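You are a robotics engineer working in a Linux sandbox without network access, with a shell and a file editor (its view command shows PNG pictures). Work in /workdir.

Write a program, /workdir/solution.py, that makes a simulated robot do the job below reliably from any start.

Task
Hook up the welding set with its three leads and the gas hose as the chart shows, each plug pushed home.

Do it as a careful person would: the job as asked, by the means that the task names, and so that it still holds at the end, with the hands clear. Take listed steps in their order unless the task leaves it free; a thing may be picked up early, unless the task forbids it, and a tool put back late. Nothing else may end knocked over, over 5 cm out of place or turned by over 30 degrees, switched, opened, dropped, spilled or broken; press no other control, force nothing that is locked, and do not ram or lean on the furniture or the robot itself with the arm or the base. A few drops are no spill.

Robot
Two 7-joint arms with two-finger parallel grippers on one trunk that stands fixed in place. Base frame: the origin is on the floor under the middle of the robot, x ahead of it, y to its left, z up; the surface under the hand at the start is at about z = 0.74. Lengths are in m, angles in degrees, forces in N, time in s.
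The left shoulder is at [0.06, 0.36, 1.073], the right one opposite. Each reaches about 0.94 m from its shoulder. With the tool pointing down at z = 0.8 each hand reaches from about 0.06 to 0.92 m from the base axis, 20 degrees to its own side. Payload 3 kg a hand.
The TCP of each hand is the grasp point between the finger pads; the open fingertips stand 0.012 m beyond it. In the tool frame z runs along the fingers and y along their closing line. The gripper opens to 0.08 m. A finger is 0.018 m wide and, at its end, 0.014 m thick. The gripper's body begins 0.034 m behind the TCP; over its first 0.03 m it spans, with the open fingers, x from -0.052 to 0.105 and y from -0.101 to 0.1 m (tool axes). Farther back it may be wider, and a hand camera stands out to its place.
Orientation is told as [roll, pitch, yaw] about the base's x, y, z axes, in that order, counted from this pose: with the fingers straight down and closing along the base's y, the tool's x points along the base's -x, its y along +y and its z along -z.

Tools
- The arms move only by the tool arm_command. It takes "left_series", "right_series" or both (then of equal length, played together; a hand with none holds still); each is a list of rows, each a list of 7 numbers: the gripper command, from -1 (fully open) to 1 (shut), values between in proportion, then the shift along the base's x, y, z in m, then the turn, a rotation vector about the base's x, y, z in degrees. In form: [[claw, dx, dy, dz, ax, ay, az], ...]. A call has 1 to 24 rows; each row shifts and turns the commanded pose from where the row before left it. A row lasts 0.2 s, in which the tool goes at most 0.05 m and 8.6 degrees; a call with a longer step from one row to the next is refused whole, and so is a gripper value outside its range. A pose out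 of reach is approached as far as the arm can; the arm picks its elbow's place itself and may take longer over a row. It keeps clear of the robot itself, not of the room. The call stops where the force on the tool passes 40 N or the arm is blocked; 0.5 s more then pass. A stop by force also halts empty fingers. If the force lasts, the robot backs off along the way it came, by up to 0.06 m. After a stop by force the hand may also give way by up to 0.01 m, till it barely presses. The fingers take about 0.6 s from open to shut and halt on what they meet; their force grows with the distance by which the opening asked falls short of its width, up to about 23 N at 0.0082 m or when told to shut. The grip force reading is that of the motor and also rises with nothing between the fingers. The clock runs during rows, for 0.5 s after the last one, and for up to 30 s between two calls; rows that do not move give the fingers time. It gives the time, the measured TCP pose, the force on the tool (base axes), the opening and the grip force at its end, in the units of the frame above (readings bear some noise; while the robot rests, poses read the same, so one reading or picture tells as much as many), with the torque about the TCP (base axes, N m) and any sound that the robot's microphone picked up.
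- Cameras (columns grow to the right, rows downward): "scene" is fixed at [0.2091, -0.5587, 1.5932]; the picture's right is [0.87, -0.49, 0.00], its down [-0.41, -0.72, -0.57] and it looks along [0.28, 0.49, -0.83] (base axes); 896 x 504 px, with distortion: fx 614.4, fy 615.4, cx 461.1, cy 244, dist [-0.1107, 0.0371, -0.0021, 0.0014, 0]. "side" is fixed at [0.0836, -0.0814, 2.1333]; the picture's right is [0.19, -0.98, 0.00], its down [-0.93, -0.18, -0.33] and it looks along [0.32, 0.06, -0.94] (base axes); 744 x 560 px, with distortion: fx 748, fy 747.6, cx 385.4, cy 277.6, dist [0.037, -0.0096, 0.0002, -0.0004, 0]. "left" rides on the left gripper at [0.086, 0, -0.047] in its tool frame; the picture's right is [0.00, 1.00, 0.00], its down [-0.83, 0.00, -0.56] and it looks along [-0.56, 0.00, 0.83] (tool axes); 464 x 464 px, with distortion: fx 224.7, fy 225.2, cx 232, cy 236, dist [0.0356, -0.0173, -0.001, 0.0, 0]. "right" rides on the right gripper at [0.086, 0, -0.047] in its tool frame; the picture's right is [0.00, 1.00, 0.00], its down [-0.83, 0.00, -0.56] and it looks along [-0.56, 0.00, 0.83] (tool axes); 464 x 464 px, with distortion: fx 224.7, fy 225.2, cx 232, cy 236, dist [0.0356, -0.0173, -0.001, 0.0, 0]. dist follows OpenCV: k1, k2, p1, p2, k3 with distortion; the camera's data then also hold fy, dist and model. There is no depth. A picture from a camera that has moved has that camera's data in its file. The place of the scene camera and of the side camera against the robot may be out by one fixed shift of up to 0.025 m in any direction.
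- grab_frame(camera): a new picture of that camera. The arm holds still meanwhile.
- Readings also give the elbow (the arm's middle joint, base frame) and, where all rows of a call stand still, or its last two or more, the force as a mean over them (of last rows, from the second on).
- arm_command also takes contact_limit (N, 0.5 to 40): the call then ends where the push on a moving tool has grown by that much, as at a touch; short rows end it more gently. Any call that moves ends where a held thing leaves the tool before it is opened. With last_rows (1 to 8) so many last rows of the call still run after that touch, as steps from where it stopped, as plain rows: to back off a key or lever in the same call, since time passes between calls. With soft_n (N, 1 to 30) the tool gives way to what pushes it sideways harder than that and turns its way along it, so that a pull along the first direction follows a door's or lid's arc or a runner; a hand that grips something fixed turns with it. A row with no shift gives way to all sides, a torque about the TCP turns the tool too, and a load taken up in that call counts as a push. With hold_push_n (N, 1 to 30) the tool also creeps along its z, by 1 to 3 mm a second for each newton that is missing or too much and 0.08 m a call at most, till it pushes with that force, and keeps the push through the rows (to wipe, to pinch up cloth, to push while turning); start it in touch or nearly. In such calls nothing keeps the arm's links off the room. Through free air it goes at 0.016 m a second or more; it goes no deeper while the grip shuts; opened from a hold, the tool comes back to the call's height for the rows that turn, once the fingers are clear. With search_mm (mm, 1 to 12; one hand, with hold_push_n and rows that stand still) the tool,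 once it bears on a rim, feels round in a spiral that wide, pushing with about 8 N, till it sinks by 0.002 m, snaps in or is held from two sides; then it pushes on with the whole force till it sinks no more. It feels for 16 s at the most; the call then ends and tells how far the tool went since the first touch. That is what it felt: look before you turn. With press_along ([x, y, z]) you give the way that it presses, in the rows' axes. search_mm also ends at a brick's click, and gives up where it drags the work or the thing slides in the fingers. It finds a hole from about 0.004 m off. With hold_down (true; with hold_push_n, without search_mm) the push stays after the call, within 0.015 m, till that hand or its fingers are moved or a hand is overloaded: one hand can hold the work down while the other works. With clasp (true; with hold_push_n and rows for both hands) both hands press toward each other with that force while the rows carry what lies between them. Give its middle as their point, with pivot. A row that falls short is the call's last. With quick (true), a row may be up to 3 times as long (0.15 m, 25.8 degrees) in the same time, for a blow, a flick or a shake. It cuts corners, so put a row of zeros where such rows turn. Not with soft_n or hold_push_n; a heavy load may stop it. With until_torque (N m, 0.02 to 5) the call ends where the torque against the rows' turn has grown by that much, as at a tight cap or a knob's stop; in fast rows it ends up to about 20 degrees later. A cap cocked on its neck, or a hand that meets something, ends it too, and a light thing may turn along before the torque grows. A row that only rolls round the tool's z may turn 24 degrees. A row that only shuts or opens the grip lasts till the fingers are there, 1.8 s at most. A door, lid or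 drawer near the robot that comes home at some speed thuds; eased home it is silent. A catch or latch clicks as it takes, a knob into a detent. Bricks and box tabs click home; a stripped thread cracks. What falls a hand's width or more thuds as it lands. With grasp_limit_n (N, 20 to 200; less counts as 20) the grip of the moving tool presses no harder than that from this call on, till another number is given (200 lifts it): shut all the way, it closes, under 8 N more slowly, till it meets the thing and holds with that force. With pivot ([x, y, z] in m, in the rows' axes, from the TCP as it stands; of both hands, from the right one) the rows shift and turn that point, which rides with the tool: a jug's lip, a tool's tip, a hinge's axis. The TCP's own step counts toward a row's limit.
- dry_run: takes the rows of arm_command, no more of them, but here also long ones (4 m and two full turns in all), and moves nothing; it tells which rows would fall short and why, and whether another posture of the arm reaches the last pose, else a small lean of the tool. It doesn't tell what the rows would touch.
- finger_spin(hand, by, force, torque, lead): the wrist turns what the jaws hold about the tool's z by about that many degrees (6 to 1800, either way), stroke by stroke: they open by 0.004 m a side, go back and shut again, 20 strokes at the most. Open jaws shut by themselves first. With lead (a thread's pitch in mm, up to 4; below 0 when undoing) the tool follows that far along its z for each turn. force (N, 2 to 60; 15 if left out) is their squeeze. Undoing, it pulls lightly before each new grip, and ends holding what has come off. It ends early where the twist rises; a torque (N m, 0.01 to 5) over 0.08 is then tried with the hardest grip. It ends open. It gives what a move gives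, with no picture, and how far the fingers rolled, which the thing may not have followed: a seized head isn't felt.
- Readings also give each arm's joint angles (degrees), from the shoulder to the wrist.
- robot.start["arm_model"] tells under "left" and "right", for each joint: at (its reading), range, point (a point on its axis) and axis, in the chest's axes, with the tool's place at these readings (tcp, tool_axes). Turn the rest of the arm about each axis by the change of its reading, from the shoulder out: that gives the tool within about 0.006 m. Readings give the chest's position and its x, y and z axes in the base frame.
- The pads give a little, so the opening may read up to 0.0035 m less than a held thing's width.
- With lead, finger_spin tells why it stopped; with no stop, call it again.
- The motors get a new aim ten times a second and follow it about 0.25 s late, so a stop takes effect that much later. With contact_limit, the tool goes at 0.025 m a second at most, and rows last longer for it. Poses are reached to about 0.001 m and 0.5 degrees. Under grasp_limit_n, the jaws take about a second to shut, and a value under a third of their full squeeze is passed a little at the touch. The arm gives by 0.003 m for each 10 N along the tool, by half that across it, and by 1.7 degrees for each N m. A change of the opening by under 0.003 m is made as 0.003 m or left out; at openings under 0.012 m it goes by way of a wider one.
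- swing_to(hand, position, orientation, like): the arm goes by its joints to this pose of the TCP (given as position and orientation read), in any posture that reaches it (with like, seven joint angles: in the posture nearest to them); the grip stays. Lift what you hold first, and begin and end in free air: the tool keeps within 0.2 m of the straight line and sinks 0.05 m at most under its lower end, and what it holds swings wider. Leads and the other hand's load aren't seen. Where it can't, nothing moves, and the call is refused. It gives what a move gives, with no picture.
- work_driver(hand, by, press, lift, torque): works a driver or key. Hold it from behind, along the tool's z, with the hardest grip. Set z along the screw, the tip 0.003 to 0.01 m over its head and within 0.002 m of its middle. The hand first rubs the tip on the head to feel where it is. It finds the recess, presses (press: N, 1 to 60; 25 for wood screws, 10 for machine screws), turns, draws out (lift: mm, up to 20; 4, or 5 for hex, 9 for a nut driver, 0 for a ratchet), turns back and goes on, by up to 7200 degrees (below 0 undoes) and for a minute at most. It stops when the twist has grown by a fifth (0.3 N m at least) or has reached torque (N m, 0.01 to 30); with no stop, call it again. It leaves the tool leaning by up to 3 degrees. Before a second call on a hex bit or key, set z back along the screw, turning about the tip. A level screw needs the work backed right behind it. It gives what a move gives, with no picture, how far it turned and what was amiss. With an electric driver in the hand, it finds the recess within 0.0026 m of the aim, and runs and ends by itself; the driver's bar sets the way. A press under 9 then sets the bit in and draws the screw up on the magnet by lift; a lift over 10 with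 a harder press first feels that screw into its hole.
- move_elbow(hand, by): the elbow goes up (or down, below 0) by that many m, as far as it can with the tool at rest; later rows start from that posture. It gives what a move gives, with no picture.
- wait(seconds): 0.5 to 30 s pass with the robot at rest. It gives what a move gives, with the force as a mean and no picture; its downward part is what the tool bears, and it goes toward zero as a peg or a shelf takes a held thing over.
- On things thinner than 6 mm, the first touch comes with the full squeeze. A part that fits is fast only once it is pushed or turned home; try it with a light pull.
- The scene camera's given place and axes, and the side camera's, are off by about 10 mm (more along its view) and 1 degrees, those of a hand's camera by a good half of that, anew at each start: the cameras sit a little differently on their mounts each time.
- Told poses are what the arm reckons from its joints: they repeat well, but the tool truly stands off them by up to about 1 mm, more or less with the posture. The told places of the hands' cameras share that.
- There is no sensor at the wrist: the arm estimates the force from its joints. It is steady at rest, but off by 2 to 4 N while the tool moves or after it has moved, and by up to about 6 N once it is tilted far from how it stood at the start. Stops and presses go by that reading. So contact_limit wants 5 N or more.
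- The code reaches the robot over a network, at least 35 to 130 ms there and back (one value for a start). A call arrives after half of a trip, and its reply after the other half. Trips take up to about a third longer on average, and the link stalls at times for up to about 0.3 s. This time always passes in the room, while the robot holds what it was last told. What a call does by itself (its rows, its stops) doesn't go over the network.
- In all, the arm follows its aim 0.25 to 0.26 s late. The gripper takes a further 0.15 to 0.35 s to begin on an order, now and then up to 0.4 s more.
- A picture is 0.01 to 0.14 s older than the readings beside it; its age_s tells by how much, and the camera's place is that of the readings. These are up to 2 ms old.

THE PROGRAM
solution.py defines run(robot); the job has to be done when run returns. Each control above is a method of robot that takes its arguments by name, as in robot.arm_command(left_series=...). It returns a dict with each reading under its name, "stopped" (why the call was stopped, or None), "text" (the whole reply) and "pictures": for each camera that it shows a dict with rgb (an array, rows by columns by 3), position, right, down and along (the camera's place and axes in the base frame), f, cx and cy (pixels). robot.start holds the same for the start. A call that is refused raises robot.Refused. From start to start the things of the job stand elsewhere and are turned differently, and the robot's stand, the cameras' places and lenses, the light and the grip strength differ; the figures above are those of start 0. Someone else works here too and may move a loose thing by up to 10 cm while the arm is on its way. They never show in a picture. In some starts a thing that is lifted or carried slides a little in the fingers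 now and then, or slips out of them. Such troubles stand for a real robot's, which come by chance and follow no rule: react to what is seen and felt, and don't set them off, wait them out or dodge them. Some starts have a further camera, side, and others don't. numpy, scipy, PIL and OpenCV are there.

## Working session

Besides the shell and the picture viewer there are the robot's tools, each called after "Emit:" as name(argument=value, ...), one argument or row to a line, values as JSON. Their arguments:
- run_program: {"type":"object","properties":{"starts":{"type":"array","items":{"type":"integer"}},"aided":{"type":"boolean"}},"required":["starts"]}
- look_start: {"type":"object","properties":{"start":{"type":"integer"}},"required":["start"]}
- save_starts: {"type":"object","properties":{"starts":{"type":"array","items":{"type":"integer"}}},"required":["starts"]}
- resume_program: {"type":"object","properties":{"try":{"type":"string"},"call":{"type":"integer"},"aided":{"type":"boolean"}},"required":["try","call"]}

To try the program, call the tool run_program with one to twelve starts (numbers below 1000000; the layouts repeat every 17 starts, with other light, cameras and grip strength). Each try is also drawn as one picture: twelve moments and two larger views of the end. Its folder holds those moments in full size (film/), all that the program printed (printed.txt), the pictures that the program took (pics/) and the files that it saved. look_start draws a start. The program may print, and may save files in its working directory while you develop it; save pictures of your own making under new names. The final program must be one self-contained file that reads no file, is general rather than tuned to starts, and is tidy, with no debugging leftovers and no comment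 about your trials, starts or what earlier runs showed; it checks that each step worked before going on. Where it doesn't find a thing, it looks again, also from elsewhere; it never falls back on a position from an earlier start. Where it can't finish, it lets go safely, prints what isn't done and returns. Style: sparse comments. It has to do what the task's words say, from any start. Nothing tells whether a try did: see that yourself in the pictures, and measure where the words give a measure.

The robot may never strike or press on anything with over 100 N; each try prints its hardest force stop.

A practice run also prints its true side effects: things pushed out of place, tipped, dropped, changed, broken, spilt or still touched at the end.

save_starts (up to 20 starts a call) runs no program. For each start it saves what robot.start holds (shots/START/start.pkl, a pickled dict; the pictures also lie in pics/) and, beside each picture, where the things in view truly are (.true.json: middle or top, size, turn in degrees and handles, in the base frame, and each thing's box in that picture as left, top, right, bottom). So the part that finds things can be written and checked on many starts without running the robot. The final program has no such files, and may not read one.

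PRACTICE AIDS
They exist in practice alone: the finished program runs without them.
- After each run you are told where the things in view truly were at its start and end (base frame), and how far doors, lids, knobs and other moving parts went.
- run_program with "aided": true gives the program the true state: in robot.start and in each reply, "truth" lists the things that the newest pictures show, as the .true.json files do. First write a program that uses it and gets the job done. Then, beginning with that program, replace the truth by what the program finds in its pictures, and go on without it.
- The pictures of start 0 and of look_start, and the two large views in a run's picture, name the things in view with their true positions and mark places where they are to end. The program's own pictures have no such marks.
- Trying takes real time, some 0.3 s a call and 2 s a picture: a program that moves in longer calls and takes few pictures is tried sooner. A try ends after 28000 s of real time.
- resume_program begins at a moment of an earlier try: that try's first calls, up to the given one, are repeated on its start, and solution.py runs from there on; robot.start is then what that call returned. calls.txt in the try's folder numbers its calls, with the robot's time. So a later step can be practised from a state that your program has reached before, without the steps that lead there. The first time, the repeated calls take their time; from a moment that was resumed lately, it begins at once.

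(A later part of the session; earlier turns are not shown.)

Emit:
run_program(
  starts=[200,201,202,203,204,205,206,207,208,209,210,211],
)

```text
start 200: the program ran to its end; ended at 808 s after 443 calls; force stops 0; side effects: none; picture: runs/044_start200/film.png
truly, at the start (base frame, m): black lead middle [0.349, 0.369, 0.746]; black plug middle [0.465, 0.409, 0.75], turned -96.0 degrees; black plug middle [0.454, 0.306, 0.75], turned -96.0 degrees; red lead middle [0.421, 0.248, 0.746]; red plug middle [0.546, 0.248, 0.75], turned -119.0 degrees; red plug middle [0.496, 0.156, 0.75], turned -118.0 degrees; yellow lead middle [0.402, 0.095, 0.745]; yellow plug middle [0.523, 0.081, 0.75], turned -122.0 degrees; yellow plug middle [0.467, -0.007, 0.75], turned -122.0 degrees; blue hose middle [0.299, -0.156, 0.745]; blue plug middle [0.402, -0.088, 0.748], turned -82.0 degrees; blue plug middle [0.418, -0.191, 0.748], turned -81.0 degrees; long rib middle [0.52, -0.374, 0.769], turned 0.0 degrees
truly, at the end (base frame, m): black lead middle [0.451, 0.344, 0.776]; black plug middle [0.561, 0.405, 0.789], turned -90.0 degrees; black plug middle [0.56, 0.283, 0.789], turned -90.0 degrees; red lead middle [0.464, 0.097, 0.78]; red plug middle [0.561, 0.219, 0.79], turned -88.0 degrees; red plug middle [0.56, -0.019, 0.79], turned -92.0 degrees; yellow lead middle [0.451, 0.1, 0.772]; yellow plug middle [0.559, 0.157, 0.789], turned -91.0 degrees; yellow plug middle [0.558, 0.042, 0.79], turned -89.0 degrees; blue hose middle [0.451, -0.142, 0.778]; blue plug middle [0.562, -0.083, 0.79], turned -90.0 degrees; blue plug middle [0.562, -0.204, 0.79], turned -91.0 degrees; square tube leg middle [0.345, -0.615, 0.795], turned -90.0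 degrees; long apron middle [0.52, -0.476, 0.769], turned 0.0 degrees; long rib middle [0.52, -0.442, 0.769], turned 0.0 degrees; long apron middle [0.52, -0.408, 0.769], turned 0.0 degrees
All plugs are home.

start 201: the program ran to its end; ended at 825 s after 418 calls; force stops 0; side effects: none; picture: runs/044_start201/film.png
truly, at the start (base frame, m): black lead middle [0.53, 0.264, 0.746]; black plug middle [0.593, 0.373, 0.75], turned -54.0 degrees; black plug middle [0.649, 0.279, 0.75], turned -56.0 degrees; red lead middle [0.516, 0.121, 0.748]; red plug middle [0.626, 0.167, 0.75], turned -92.0 degrees; red plug middle [0.628, 0.08, 0.75], turned -85.0 degrees; yellow lead middle [0.501, 0.104, 0.745]; yellow plug middle [0.616, 0.147, 0.75], turned -94.0 degrees; yellow plug middle [0.605, 0.044, 0.75], turned -95.0 degrees; blue hose middle [0.364, -0.101, 0.743]; blue plug middle [0.463, -0.029, 0.748], turned -79.0 degrees; blue plug middle [0.484, -0.131, 0.748], turned -79.0 degrees; long rib middle [0.62, -0.424, 0.769], turned 0.0 degrees
truly, at the end (base frame, m): black lead middle [0.551, 0.292, 0.777]; black plug middle [0.66, 0.355, 0.789], turned -90.0 degrees; black plug middle [0.66, 0.232, 0.79], turned -89.0 degrees; red lead middle [0.564, 0.05, 0.781]; red plug middle [0.661, 0.169, 0.79], turned -88.0 degrees; red plug middle [0.66, -0.069, 0.79], turned -92.0 degrees; yellow lead middle [0.552, 0.052, 0.774]; yellow plug middle [0.659, 0.107, 0.79], turned -90.0 degrees; yellow plug middle [0.659, -0.006, 0.79], turned -92.0 degrees; blue hose middle [0.551, -0.194, 0.778]; blue plug middle [0.661, -0.133, 0.79], turned -89.0 degrees; blue plug middle [0.662, -0.255, 0.79], turned -91.0 degrees; square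 tube leg middle [0.445, -0.665, 0.795], turned -90.0 degrees; square tube leg middle [0.445, -0.755, 0.795], turned -90.0 degrees; long rib middle [0.62, -0.492, 0.769], turned 0.0 degrees; long apron middle [0.62, -0.526, 0.769], turned 0.0 degrees
All plugs are home.

start 202: the program ran to its end; ended at 947 s after 478 calls; force stops 0; side effects: none; picture: runs/044_start202/film.png
truly, at the start (base frame, m): black lead middle [0.391, 0.214, 0.746]; black plug middle [0.503, 0.264, 0.75], turned -91.0 degrees; black plug middle [0.501, 0.16, 0.75], turned -91.0 degrees; red lead middle [0.371, 0.073, 0.746]; red plug middle [0.49, 0.103, 0.75], turned -101.0 degrees; red plug middle [0.47, 0.0, 0.75], turned -101.0 degrees; yellow lead middle [0.298, -0.116, 0.745]; yellow plug middle [0.399, -0.049, 0.75], turned -82.0 degrees; yellow plug middle [0.414, -0.152, 0.75], turned -82.0 degrees; blue hose middle [0.403, -0.231, 0.745]; blue plug middle [0.521, -0.194, 0.748], turned -98.0 degrees; blue plug middle [0.507, -0.297, 0.748], turned -98.0 degrees
truly, at the end (base frame, m): black lead middle [0.45, 0.193, 0.777]; black plug middle [0.559, 0.255, 0.79], turned -89.0 degrees; black plug middle [0.56, 0.133, 0.789], turned -90.0 degrees; red lead middle [0.464, -0.051, 0.779]; red plug middle [0.559, 0.069, 0.79], turned -88.0 degrees; red plug middle [0.561, -0.169, 0.79], turned -92.0 degrees; yellow lead middle [0.451, -0.051, 0.777]; yellow plug middle [0.559, 0.008, 0.79], turned -91.0 degrees; yellow plug middle [0.559, -0.107, 0.79], turned -90.0 degrees; blue hose middle [0.451, -0.294, 0.779]; blue plug middle [0.561, -0.233, 0.79], turned -89.0 degrees; blue plug middle [0.562, -0.355, 0.79], turned -90.0 degrees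; job card middle [0.11, 0.67, 0.96], turned 0.0 degrees; long rib middle [0.52, -0.524, 0.769], turned 0.0 degrees; long apron middle [0.52, -0.558, 0.769], turned 0.0 degrees; long rib middle [0.52, -0.592, 0.769], turned 0.0 degrees
All plugs are home.

start 203: the program ran to its end; ended at 791 s after 440 calls; force stops 0; side effects: none; picture: runs/044_start203/film.png
truly, at the start (base frame, m): black lead middle [0.516, 0.191, 0.746]; black plug middle [0.624, 0.25, 0.75], turned -87.0 degrees; black plug middle [0.63, 0.146, 0.75], turned -87.0 degrees; red lead middle [0.535, 0.02, 0.746]; red plug middle [0.647, 0.07, 0.75], turned -91.0 degrees; red plug middle [0.645, -0.034, 0.75], turned -91.0 degrees; yellow lead middle [0.509, -0.172, 0.746]; yellow plug middle [0.616, -0.114, 0.75], turned -88.0 degrees; yellow plug middle [0.62, -0.221, 0.751], turned -87.0 degrees; blue hose middle [0.51, -0.271, 0.747]; blue plug middle [0.634, -0.279, 0.748], turned -118.0 degrees; blue plug middle [0.583, -0.37, 0.748], turned -118.0 degrees
truly, at the end (base frame, m): black lead middle [0.551, 0.194, 0.776]; black plug middle [0.661, 0.255, 0.789], turned -90.0 degrees; black plug middle [0.661, 0.133, 0.789], turned -90.0 degrees; red lead middle [0.564, -0.051, 0.779]; red plug middle [0.661, 0.069, 0.79], turned -88.0 degrees; red plug middle [0.659, -0.169, 0.79], turned -92.0 degrees; yellow lead middle [0.551, -0.048, 0.776]; yellow plug middle [0.658, 0.007, 0.789], turned -90.0 degrees; yellow plug middle [0.659, -0.107, 0.79], turned -91.0 degrees; blue hose middle [0.551, -0.293, 0.776]; blue plug middle [0.662, -0.233, 0.79], turned -91.0 degrees; blue plug middle [0.661, -0.355, 0.79], turned -90.0 degrees; long rib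 middle [0.62, -0.524, 0.769], turned 0.0 degrees; square tube leg middle [0.445, -0.765, 0.795], turned -90.0 degrees; long apron middle [0.62, -0.558, 0.769], turned 0.0 degrees; long rib middle [0.62, -0.592, 0.769], turned 0.0 degrees
All plugs are home.

start 204: the program ran to its end; ended at 1044 s after 580 calls; force stops 0; side effects: none; picture: runs/044_start204/film.png
truly, at the start (base frame, m): black lead middle [0.421, 0.344, 0.746]; black plug middle [0.543, 0.337, 0.75], turned -119.0 degrees; black plug middle [0.494, 0.245, 0.75], turned -119.0 degrees; red lead middle [0.403, 0.129, 0.746]; red plug middle [0.525, 0.116, 0.75], turned -121.0 degrees; red plug middle [0.471, 0.027, 0.75], turned -121.0 degrees; yellow lead middle [0.399, -0.083, 0.745]; yellow plug middle [0.521, -0.077, 0.75], turned -113.0 degrees; yellow plug middle [0.48, -0.173, 0.75], turned -113.0 degrees; blue hose middle [0.297, -0.233, 0.745]; blue plug middle [0.419, -0.244, 0.748], turned -120.0 degrees; blue plug middle [0.367, -0.334, 0.748], turned -120.0 degrees; long rib middle [0.52, -0.524, 0.769], turned 0.0 degrees; long apron middle [0.52, -0.558, 0.769], turned 0.0 degrees
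truly, at the end (base frame, m): black lead middle [0.451, 0.194, 0.777]; black plug middle [0.559, 0.255, 0.789], turned -90.0 degrees; black plug middle [0.561, 0.134, 0.79], turned -91.0 degrees; red lead middle [0.464, -0.051, 0.781]; red plug middle [0.561, 0.069, 0.79], turned -88.0 degrees; red plug middle [0.561, -0.169, 0.79], turned -92.0 degrees; yellow lead middle [0.455, -0.059, 0.772]; yellow plug middle [0.558, 0.006, 0.789], turned -88.0 degrees; yellow plug middle [0.559, -0.107, 0.791], turned -90.0 degrees; blue hose middle [0.451, -0.293, 0.779]; blue plug middle [0.561, -0.233, 0.79], turned -90.0 degrees; blue plug middle [0.562, -0.354, 0.79], turned -91.0 degrees; job card middle [0.11, 0.67, 0.96], turned 0.0 degrees; long rib middle [0.52, -0.524, 0.769], turned 0.0 degrees; long apron middle [0.52, -0.558, 0.769], turned 0.0 degrees; long rib middle [0.52, -0.592, 0.769], turned 0.0 degrees
All plugs are home.

start 205: the program ran to its end; ended at 833 s after 429 calls; force stops 0; side effects: none; picture: runs/044_start205/film.png
truly, at the start (base frame, m): black lead middle [0.464, 0.271, 0.746]; black plug middle [0.579, 0.313, 0.75], turned -96.0 degrees; black plug middle [0.569, 0.21, 0.75], turned -95.0 degrees; red lead middle [0.517, 0.075, 0.746]; red plug middle [0.634, 0.111, 0.75], turned -98.0 degrees; red plug middle [0.619, 0.008, 0.75], turned -98.0 degrees; yellow lead middle [0.39, 0.011, 0.744]; yellow plug middle [0.496, 0.07, 0.75], turned -86.0 degrees; yellow plug middle [0.503, -0.033, 0.75], turned -86.0 degrees; blue hose middle [0.501, -0.335, 0.745]; blue plug middle [0.584, -0.244, 0.748], turned -67.0 degrees; blue plug middle [0.624, -0.34, 0.748], turned -67.0 degrees
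truly, at the end (base frame, m): black lead middle [0.551, 0.245, 0.776]; black plug middle [0.661, 0.305, 0.789], turned -90.0 degrees; black plug middle [0.66, 0.184, 0.789], turned -91.0 degrees; red lead middle [0.564, -0.001, 0.779]; red plug middle [0.66, 0.119, 0.79], turned -87.0 degrees; red plug middle [0.661, -0.119, 0.79], turned -92.0 degrees; yellow lead middle [0.551, 0.0, 0.777]; yellow plug middle [0.658, 0.057, 0.79], turned -89.0 degrees; yellow plug middle [0.659, -0.057, 0.791], turned -90.0 degrees; blue hose middle [0.55, -0.244, 0.777]; blue plug middle [0.661, -0.183, 0.79], turned -90.0 degrees; blue plug middle [0.661, -0.305, 0.79], turned -89.0 degrees; job card middle [0.21, 0.72, 0.96], turned 0.0 degrees; square tube leg middle [0.445, -0.715, 0.795], turned -90.0 degrees; long apron middle [0.62, -0.508, 0.769], turned 0.0 degrees; long rib middle [0.62, -0.474, 0.769], turned 0.0 degrees
All plugs are home.

start 206: the program ran to its end; ended at 1296 s after 675 calls; force stops 0; side effects: none; picture: runs/044_start206/film.png
truly, at the start (base frame, m): black lead middle [0.306, 0.087, 0.746]; black plug middle [0.413, 0.146, 0.75], turned -86.0 degrees; black plug middle [0.42, 0.043, 0.75], turned -86.0 degrees; red lead middle [0.421, 0.092, 0.765]; red plug middle [0.532, 0.14, 0.75], turned -93.0 degrees; red plug middle [0.526, 0.036, 0.75], turned -93.0 degrees; yellow lead middle [0.385, -0.081, 0.745]; yellow plug middle [0.506, -0.096, 0.75], turned -123.0 degrees; yellow plug middle [0.45, -0.184, 0.75], turned -123.0 degrees; blue hose middle [0.392, -0.291, 0.745]; blue plug middle [0.507, -0.247, 0.748], turned -94.0 degrees; blue plug middle [0.5, -0.351, 0.748], turned -94.0 degrees
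truly, at the end (base frame, m): black lead middle [0.451, 0.193, 0.778]; black plug middle [0.56, 0.255, 0.79], turned -90.0 degrees; black plug middle [0.561, 0.133, 0.789], turned -90.0 degrees; red lead middle [0.464, -0.05, 0.792]; red plug middle [0.561, 0.069, 0.79], turned -88.0 degrees; red plug middle [0.561, -0.169, 0.79], turned -93.0 degrees; yellow lead middle [0.45, -0.046, 0.783]; yellow plug middle [0.558, 0.007, 0.789], turned -87.0 degrees; yellow plug middle [0.559, -0.107, 0.79], turned -91.0 degrees; blue hose middle [0.451, -0.294, 0.778]; blue plug middle [0.562, -0.233, 0.79], turned -90.0 degrees; blue plug middle [0.561, -0.355, 0.79], turned -90.0 degrees; long rib middle [0.52, -0.524, 0.769], turned 0.0 degrees; long apron middle [0.52, -0.558, 0.769], turned 0.0 degrees; long rib middle [0.52, -0.592, 0.769], turned 0.0 degrees; long apron middle [0.52, -0.626, 0.769], turned 0.0 degrees
All plugs are home.

start 207: the program ran to its end; ended at 995 s after 534 calls; force stops 0; side effects: none; picture: runs/044_start207/film.png
truly, at the start (base frame, m): black lead middle [0.461, 0.273, 0.746]; black plug middle [0.565, 0.339, 0.75], turned -83.0 degrees; black plug middle [0.578, 0.236, 0.75], turned -83.0 degrees; red lead middle [0.432, 0.065, 0.746]; red plug middle [0.535, 0.132, 0.75], turned -82.0 degrees; red plug middle [0.548, 0.029, 0.75], turned -82.0 degrees; yellow lead middle [0.405, -0.092, 0.745]; yellow plug middle [0.506, -0.024, 0.75], turned -82.0 degrees; yellow plug middle [0.521, -0.128, 0.75], turned -81.0 degrees; blue hose middle [0.451, -0.181, 0.747]; blue plug middle [0.572, -0.179, 0.748], turned -114.0 degrees; blue plug middle [0.538, -0.267, 0.748], turned -110.0 degrees
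truly, at the end (base frame, m): black lead middle [0.5, 0.244, 0.777]; black plug middle [0.61, 0.305, 0.789], turned -89.0 degrees; black plug middle [0.61, 0.184, 0.79], turned -91.0 degrees; red lead middle [0.515, -0.001, 0.775]; red plug middle [0.61, 0.119, 0.79], turned -88.0 degrees; red plug middle [0.611, -0.119, 0.79], turned -92.0 degrees; yellow lead middle [0.536, -0.057, 0.786]; yellow plug middle [0.608, 0.056, 0.79], turned -88.0 degrees; yellow plug middle [0.608, -0.058, 0.79], turned -87.0 degrees; blue hose middle [0.51, -0.212, 0.787]; blue plug middle [0.612, -0.182, 0.79], turned -92.0 degrees; blue plug middle [0.611, -0.304, 0.79], turned -92.0 degrees; square tube leg middle [0.395, -0.715, 0.795], turned -90.0 degrees; long apron middle [0.57, -0.508, 0.769], turned 0.0 degrees; long rib middle [0.57, -0.474, 0.769], turned 0.0 degrees; long rib middle [0.57, -0.542, 0.769], turned 0.0 degrees
All plugs are home.

start 208: the program ran to its end; ended at 1005 s after 539 calls; force stops 0; side effects: none; picture: runs/044_start208/film.png
truly, at the start (base frame, m): black lead middle [0.374, 0.261, 0.746]; black plug middle [0.497, 0.27, 0.75], turned -111.0 degrees; black plug middle [0.459, 0.173, 0.75], turned -111.0 degrees; red lead middle [0.431, 0.137, 0.753]; red plug middle [0.539, 0.187, 0.75], turned -89.0 degrees; red plug middle [0.543, 0.083, 0.75], turned -88.0 degrees; yellow lead middle [0.388, -0.002, 0.745]; yellow plug middle [0.507, 0.021, 0.75], turned -105.0 degrees; yellow plug middle [0.481, -0.08, 0.75], turned -105.0 degrees; blue hose middle [0.279, -0.268, 0.744]; blue plug middle [0.393, -0.222, 0.748], turned -93.0 degrees; blue plug middle [0.388, -0.326, 0.748], turned -93.0 degrees
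truly, at the end (base frame, m): black lead middle [0.451, 0.194, 0.777]; black plug middle [0.56, 0.255, 0.79], turned -91.0 degrees; black plug middle [0.561, 0.133, 0.789], turned -90.0 degrees; red lead middle [0.465, -0.046, 0.787]; red plug middle [0.56, 0.069, 0.79], turned -87.0 degrees; red plug middle [0.56, -0.169, 0.79], turned -93.0 degrees; yellow lead middle [0.45, -0.05, 0.784]; yellow plug middle [0.559, 0.007, 0.791], turned -90.0 degrees; yellow plug middle [0.558, -0.107, 0.79], turned -91.0 degrees; blue hose middle [0.451, -0.293, 0.777]; blue plug middle [0.562, -0.233, 0.79], turned -90.0 degrees; blue plug middle [0.561, -0.355, 0.789], turned -90.0 degrees; job card middle [0.11, 0.67, 0.96], turned 0.0 degrees; long rib middle [0.52, -0.524, 0.769], turned 0.0 degrees; long apron middle [0.52, -0.558, 0.769], turned 0.0 degrees; long rib middle [0.52, -0.592, 0.769], turned 0.0 degrees
All plugs are home.

start 209: the program ran to its end; ended at 1009 s after 559 calls; force stops 0; side effects: none; picture: runs/044_start209/film.png
truly, at the start (base frame, m): black lead middle [0.437, 0.328, 0.746]; black plug middle [0.526, 0.412, 0.75], turned -72.0 degrees; black plug middle [0.559, 0.313, 0.75], turned -72.0 degrees; red lead middle [0.449, 0.166, 0.748]; red plug middle [0.544, 0.242, 0.75], turned -77.0 degrees; red plug middle [0.569, 0.142, 0.751], turned -77.0 degrees; yellow lead middle [0.471, 0.094, 0.745]; yellow plug middle [0.592, 0.085, 0.75], turned -119.0 degrees; yellow plug middle [0.54, -0.005, 0.75], turned -120.0 degrees; blue hose middle [0.427, -0.14, 0.745]; blue plug middle [0.544, -0.102, 0.748], turned -96.0 degrees; blue plug middle [0.532, -0.205, 0.748], turned -96.0 degrees
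truly, at the end (base frame, m): black lead middle [0.551, 0.344, 0.778]; black plug middle [0.66, 0.405, 0.79], turned -90.0 degrees; black plug middle [0.661, 0.284, 0.789], turned -91.0 degrees; red lead middle [0.564, 0.097, 0.78]; red plug middle [0.659, 0.219, 0.79], turned -88.0 degrees; red plug middle [0.661, -0.019, 0.79], turned -92.0 degrees; yellow lead middle [0.552, 0.099, 0.779]; yellow plug middle [0.659, 0.157, 0.789], turned -90.0 degrees; yellow plug middle [0.659, 0.043, 0.791], turned -90.0 degrees; blue hose middle [0.551, -0.144, 0.777]; blue plug middle [0.661, -0.083, 0.79], turned -91.0 degrees; blue plug middle [0.662, -0.205, 0.79], turned -90.0 degrees; square tube leg middle [0.445, -0.615, 0.795], turned -90.0 degrees; square tube leg middle [0.445, -0.705, 0.795], turned -90.0 degrees; long apron middle [0.62, -0.476, 0.769], turned 0.0 degrees; long rib middle [0.62, -0.442, 0.769], turned 0.0 degrees
All plugs are home.

start 210: the program ran to its end; ended at 849 s after 489 calls; force stops 0; side effects: none; picture: runs/044_start210/film.png
truly, at the start (base frame, m): black lead middle [0.498, 0.352, 0.746]; black plug middle [0.619, 0.369, 0.75], turned -107.0 degrees; black plug middle [0.589, 0.27, 0.75], turned -107.0 degrees; red lead middle [0.512, 0.129, 0.746]; red plug middle [0.611, 0.201, 0.75], turned -79.0 degrees; red plug middle [0.631, 0.099, 0.75], turned -79.0 degrees; yellow lead middle [0.46, -0.034, 0.745]; yellow plug middle [0.581, -0.029, 0.75], turned -113.0 degrees; yellow plug middle [0.54, -0.125, 0.75], turned -113.0 degrees; blue hose middle [0.432, -0.236, 0.745]; blue plug middle [0.553, -0.212, 0.748], turned -103.0 degrees; blue plug middle [0.529, -0.313, 0.748], turned -103.0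 degrees; long rib middle [0.62, -0.474, 0.769], turned 0.0 degrees; long apron middle [0.62, -0.508, 0.769], turned 0.0 degrees
truly, at the end (base frame, m): black lead middle [0.551, 0.245, 0.778]; black plug middle [0.66, 0.306, 0.79], turned -92.0 degrees; black plug middle [0.661, 0.183, 0.79], turned -90.0 degrees; red lead middle [0.565, -0.001, 0.779]; red plug middle [0.661, 0.119, 0.79], turned -88.0 degrees; red plug middle [0.661, -0.119, 0.79], turned -92.0 degrees; yellow lead middle [0.551, -0.001, 0.776]; yellow plug middle [0.659, 0.057, 0.789], turned -92.0 degrees; yellow plug middle [0.658, -0.057, 0.79], turned -90.0 degrees; blue hose middle [0.551, -0.244, 0.778]; blue plug middle [0.662, -0.183, 0.79], turned -90.0 degrees; blue plug middle [0.661, -0.305, 0.79], turned -90.0 degrees; job card middle [0.21, 0.72, 0.96], turned 0.0 degrees; square tube leg middle [0.445, -0.715, 0.795], turned -90.0 degrees; long apron middle [0.62, -0.508, 0.769], turned 0.0 degrees; long rib middle [0.62, -0.474, 0.769], turned 0.0 degrees
All plugs are home.

start 211: the program ran to its end; ended at 764 s after 391 calls; force stops 0; side effects: none; picture: runs/044_start211/film.png
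truly, at the start (base frame, m): black lead middle [0.385, 0.177, 0.746]; black plug middle [0.487, 0.245, 0.75], turned -82.0 degrees; black plug middle [0.502, 0.142, 0.75], turned -82.0 degrees; red lead middle [0.427, -0.007, 0.746]; red plug middle [0.517, 0.075, 0.75], turned -73.0 degrees; red plug middle [0.548, -0.025, 0.75], turned -73.0 degrees; yellow lead middle [0.388, -0.13, 0.745]; yellow plug middle [0.504, -0.093, 0.75], turned -98.0 degrees; yellow plug middle [0.49, -0.196, 0.75], turned -98.0 degrees; blue hose middle [0.4, -0.321, 0.745]; blue plug middle [0.519, -0.287, 0.748], turned -99.0 degrees; blue plug middle [0.503, -0.39, 0.748], turned -99.0 degrees
truly, at the end (base frame, m): black lead middle [0.501, 0.193, 0.776]; black plug middle [0.61, 0.255, 0.789], turned -90.0 degrees; black plug middle [0.611, 0.133, 0.789], turned -90.0 degrees; red lead middle [0.514, -0.05, 0.779]; red plug middle [0.611, 0.069, 0.79], turned -88.0 degrees; red plug middle [0.61, -0.169, 0.79], turned -92.0 degrees; yellow lead middle [0.501, -0.051, 0.778]; yellow plug middle [0.609, 0.007, 0.791], turned -90.0 degrees; yellow plug middle [0.608, -0.107, 0.789], turned -90.0 degrees; blue hose middle [0.501, -0.293, 0.777]; blue plug middle [0.612, -0.233, 0.79], turned -90.0 degrees; blue plug middle [0.611, -0.354, 0.79], turned -92.0 degrees; job card middle [0.16, 0.67, 0.96], turned 0.0 degrees; long rib middle [0.57, -0.524, 0.769], turned 0.0 degrees; long apron middle [0.57, -0.558, 0.769], turned 0.0 degrees; long rib middle [0.57, -0.592, 0.769], turned 0.0 degrees
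All plugs are home.
```

```bash
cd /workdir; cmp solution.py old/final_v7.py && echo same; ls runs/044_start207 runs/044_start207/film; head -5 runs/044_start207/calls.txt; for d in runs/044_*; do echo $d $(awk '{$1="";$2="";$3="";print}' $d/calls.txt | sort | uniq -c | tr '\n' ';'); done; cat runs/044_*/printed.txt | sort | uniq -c
```

```text
same
runs/044_start207:
calls.txt
film
film.png
pics
printed.txt
solution.py

runs/044_start207/film:
00_0s.png
01_35s.png
02_74s.png
03_113s.png
04_167s.png
05_243s.png
06_315s.png
07_437s.png
08_604s.png
09_752s.png
10_880s.png
11_995s.png
1 2.6 s arm_command
2 5.1 s arm_command
3 5.2 s grab_frame
4 7.8 s arm_command
5 10.3 s arm_command
runs/044_start200 266 arm_command; 23 dry_run; 144 grab_frame; 10 swing_to;
runs/044_start201 244 arm_command; 20 dry_run; 144 grab_frame; 10 swing_to;
runs/044_start202 276 arm_command; 25 dry_run; 168 grab_frame; 9 swing_to;
runs/044_start203 264 arm_command; 20 dry_run; 143 grab_frame; 13 swing_to;
runs/044_start204 340 arm_command; 30 dry_run; 201 grab_frame; 9 swing_to;
runs/044_start205 242 arm_command; 22 dry_run; 154 grab_frame; 11 swing_to;
runs/044_start206 391 arm_command; 36 dry_run; 236 grab_frame; 12 swing_to;
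runs/044_start207 318 arm_command; 26 dry_run; 177 grab_frame; 13 swing_to;
runs/044_start208 314 arm_command; 35 dry_run; 178 grab_frame; 12 swing_to;
runs/044_start209 341 arm_command; 26 dry_run; 177 grab_frame; 15 swing_to;
runs/044_start210 301 arm_command; 22 dry_run; 156 grab_frame; 10 swing_to;
runs/044_start211 245 arm_command; 16 dry_run; 121 grab_frame; 9 swing_to;
     12 All plugs are home.
```

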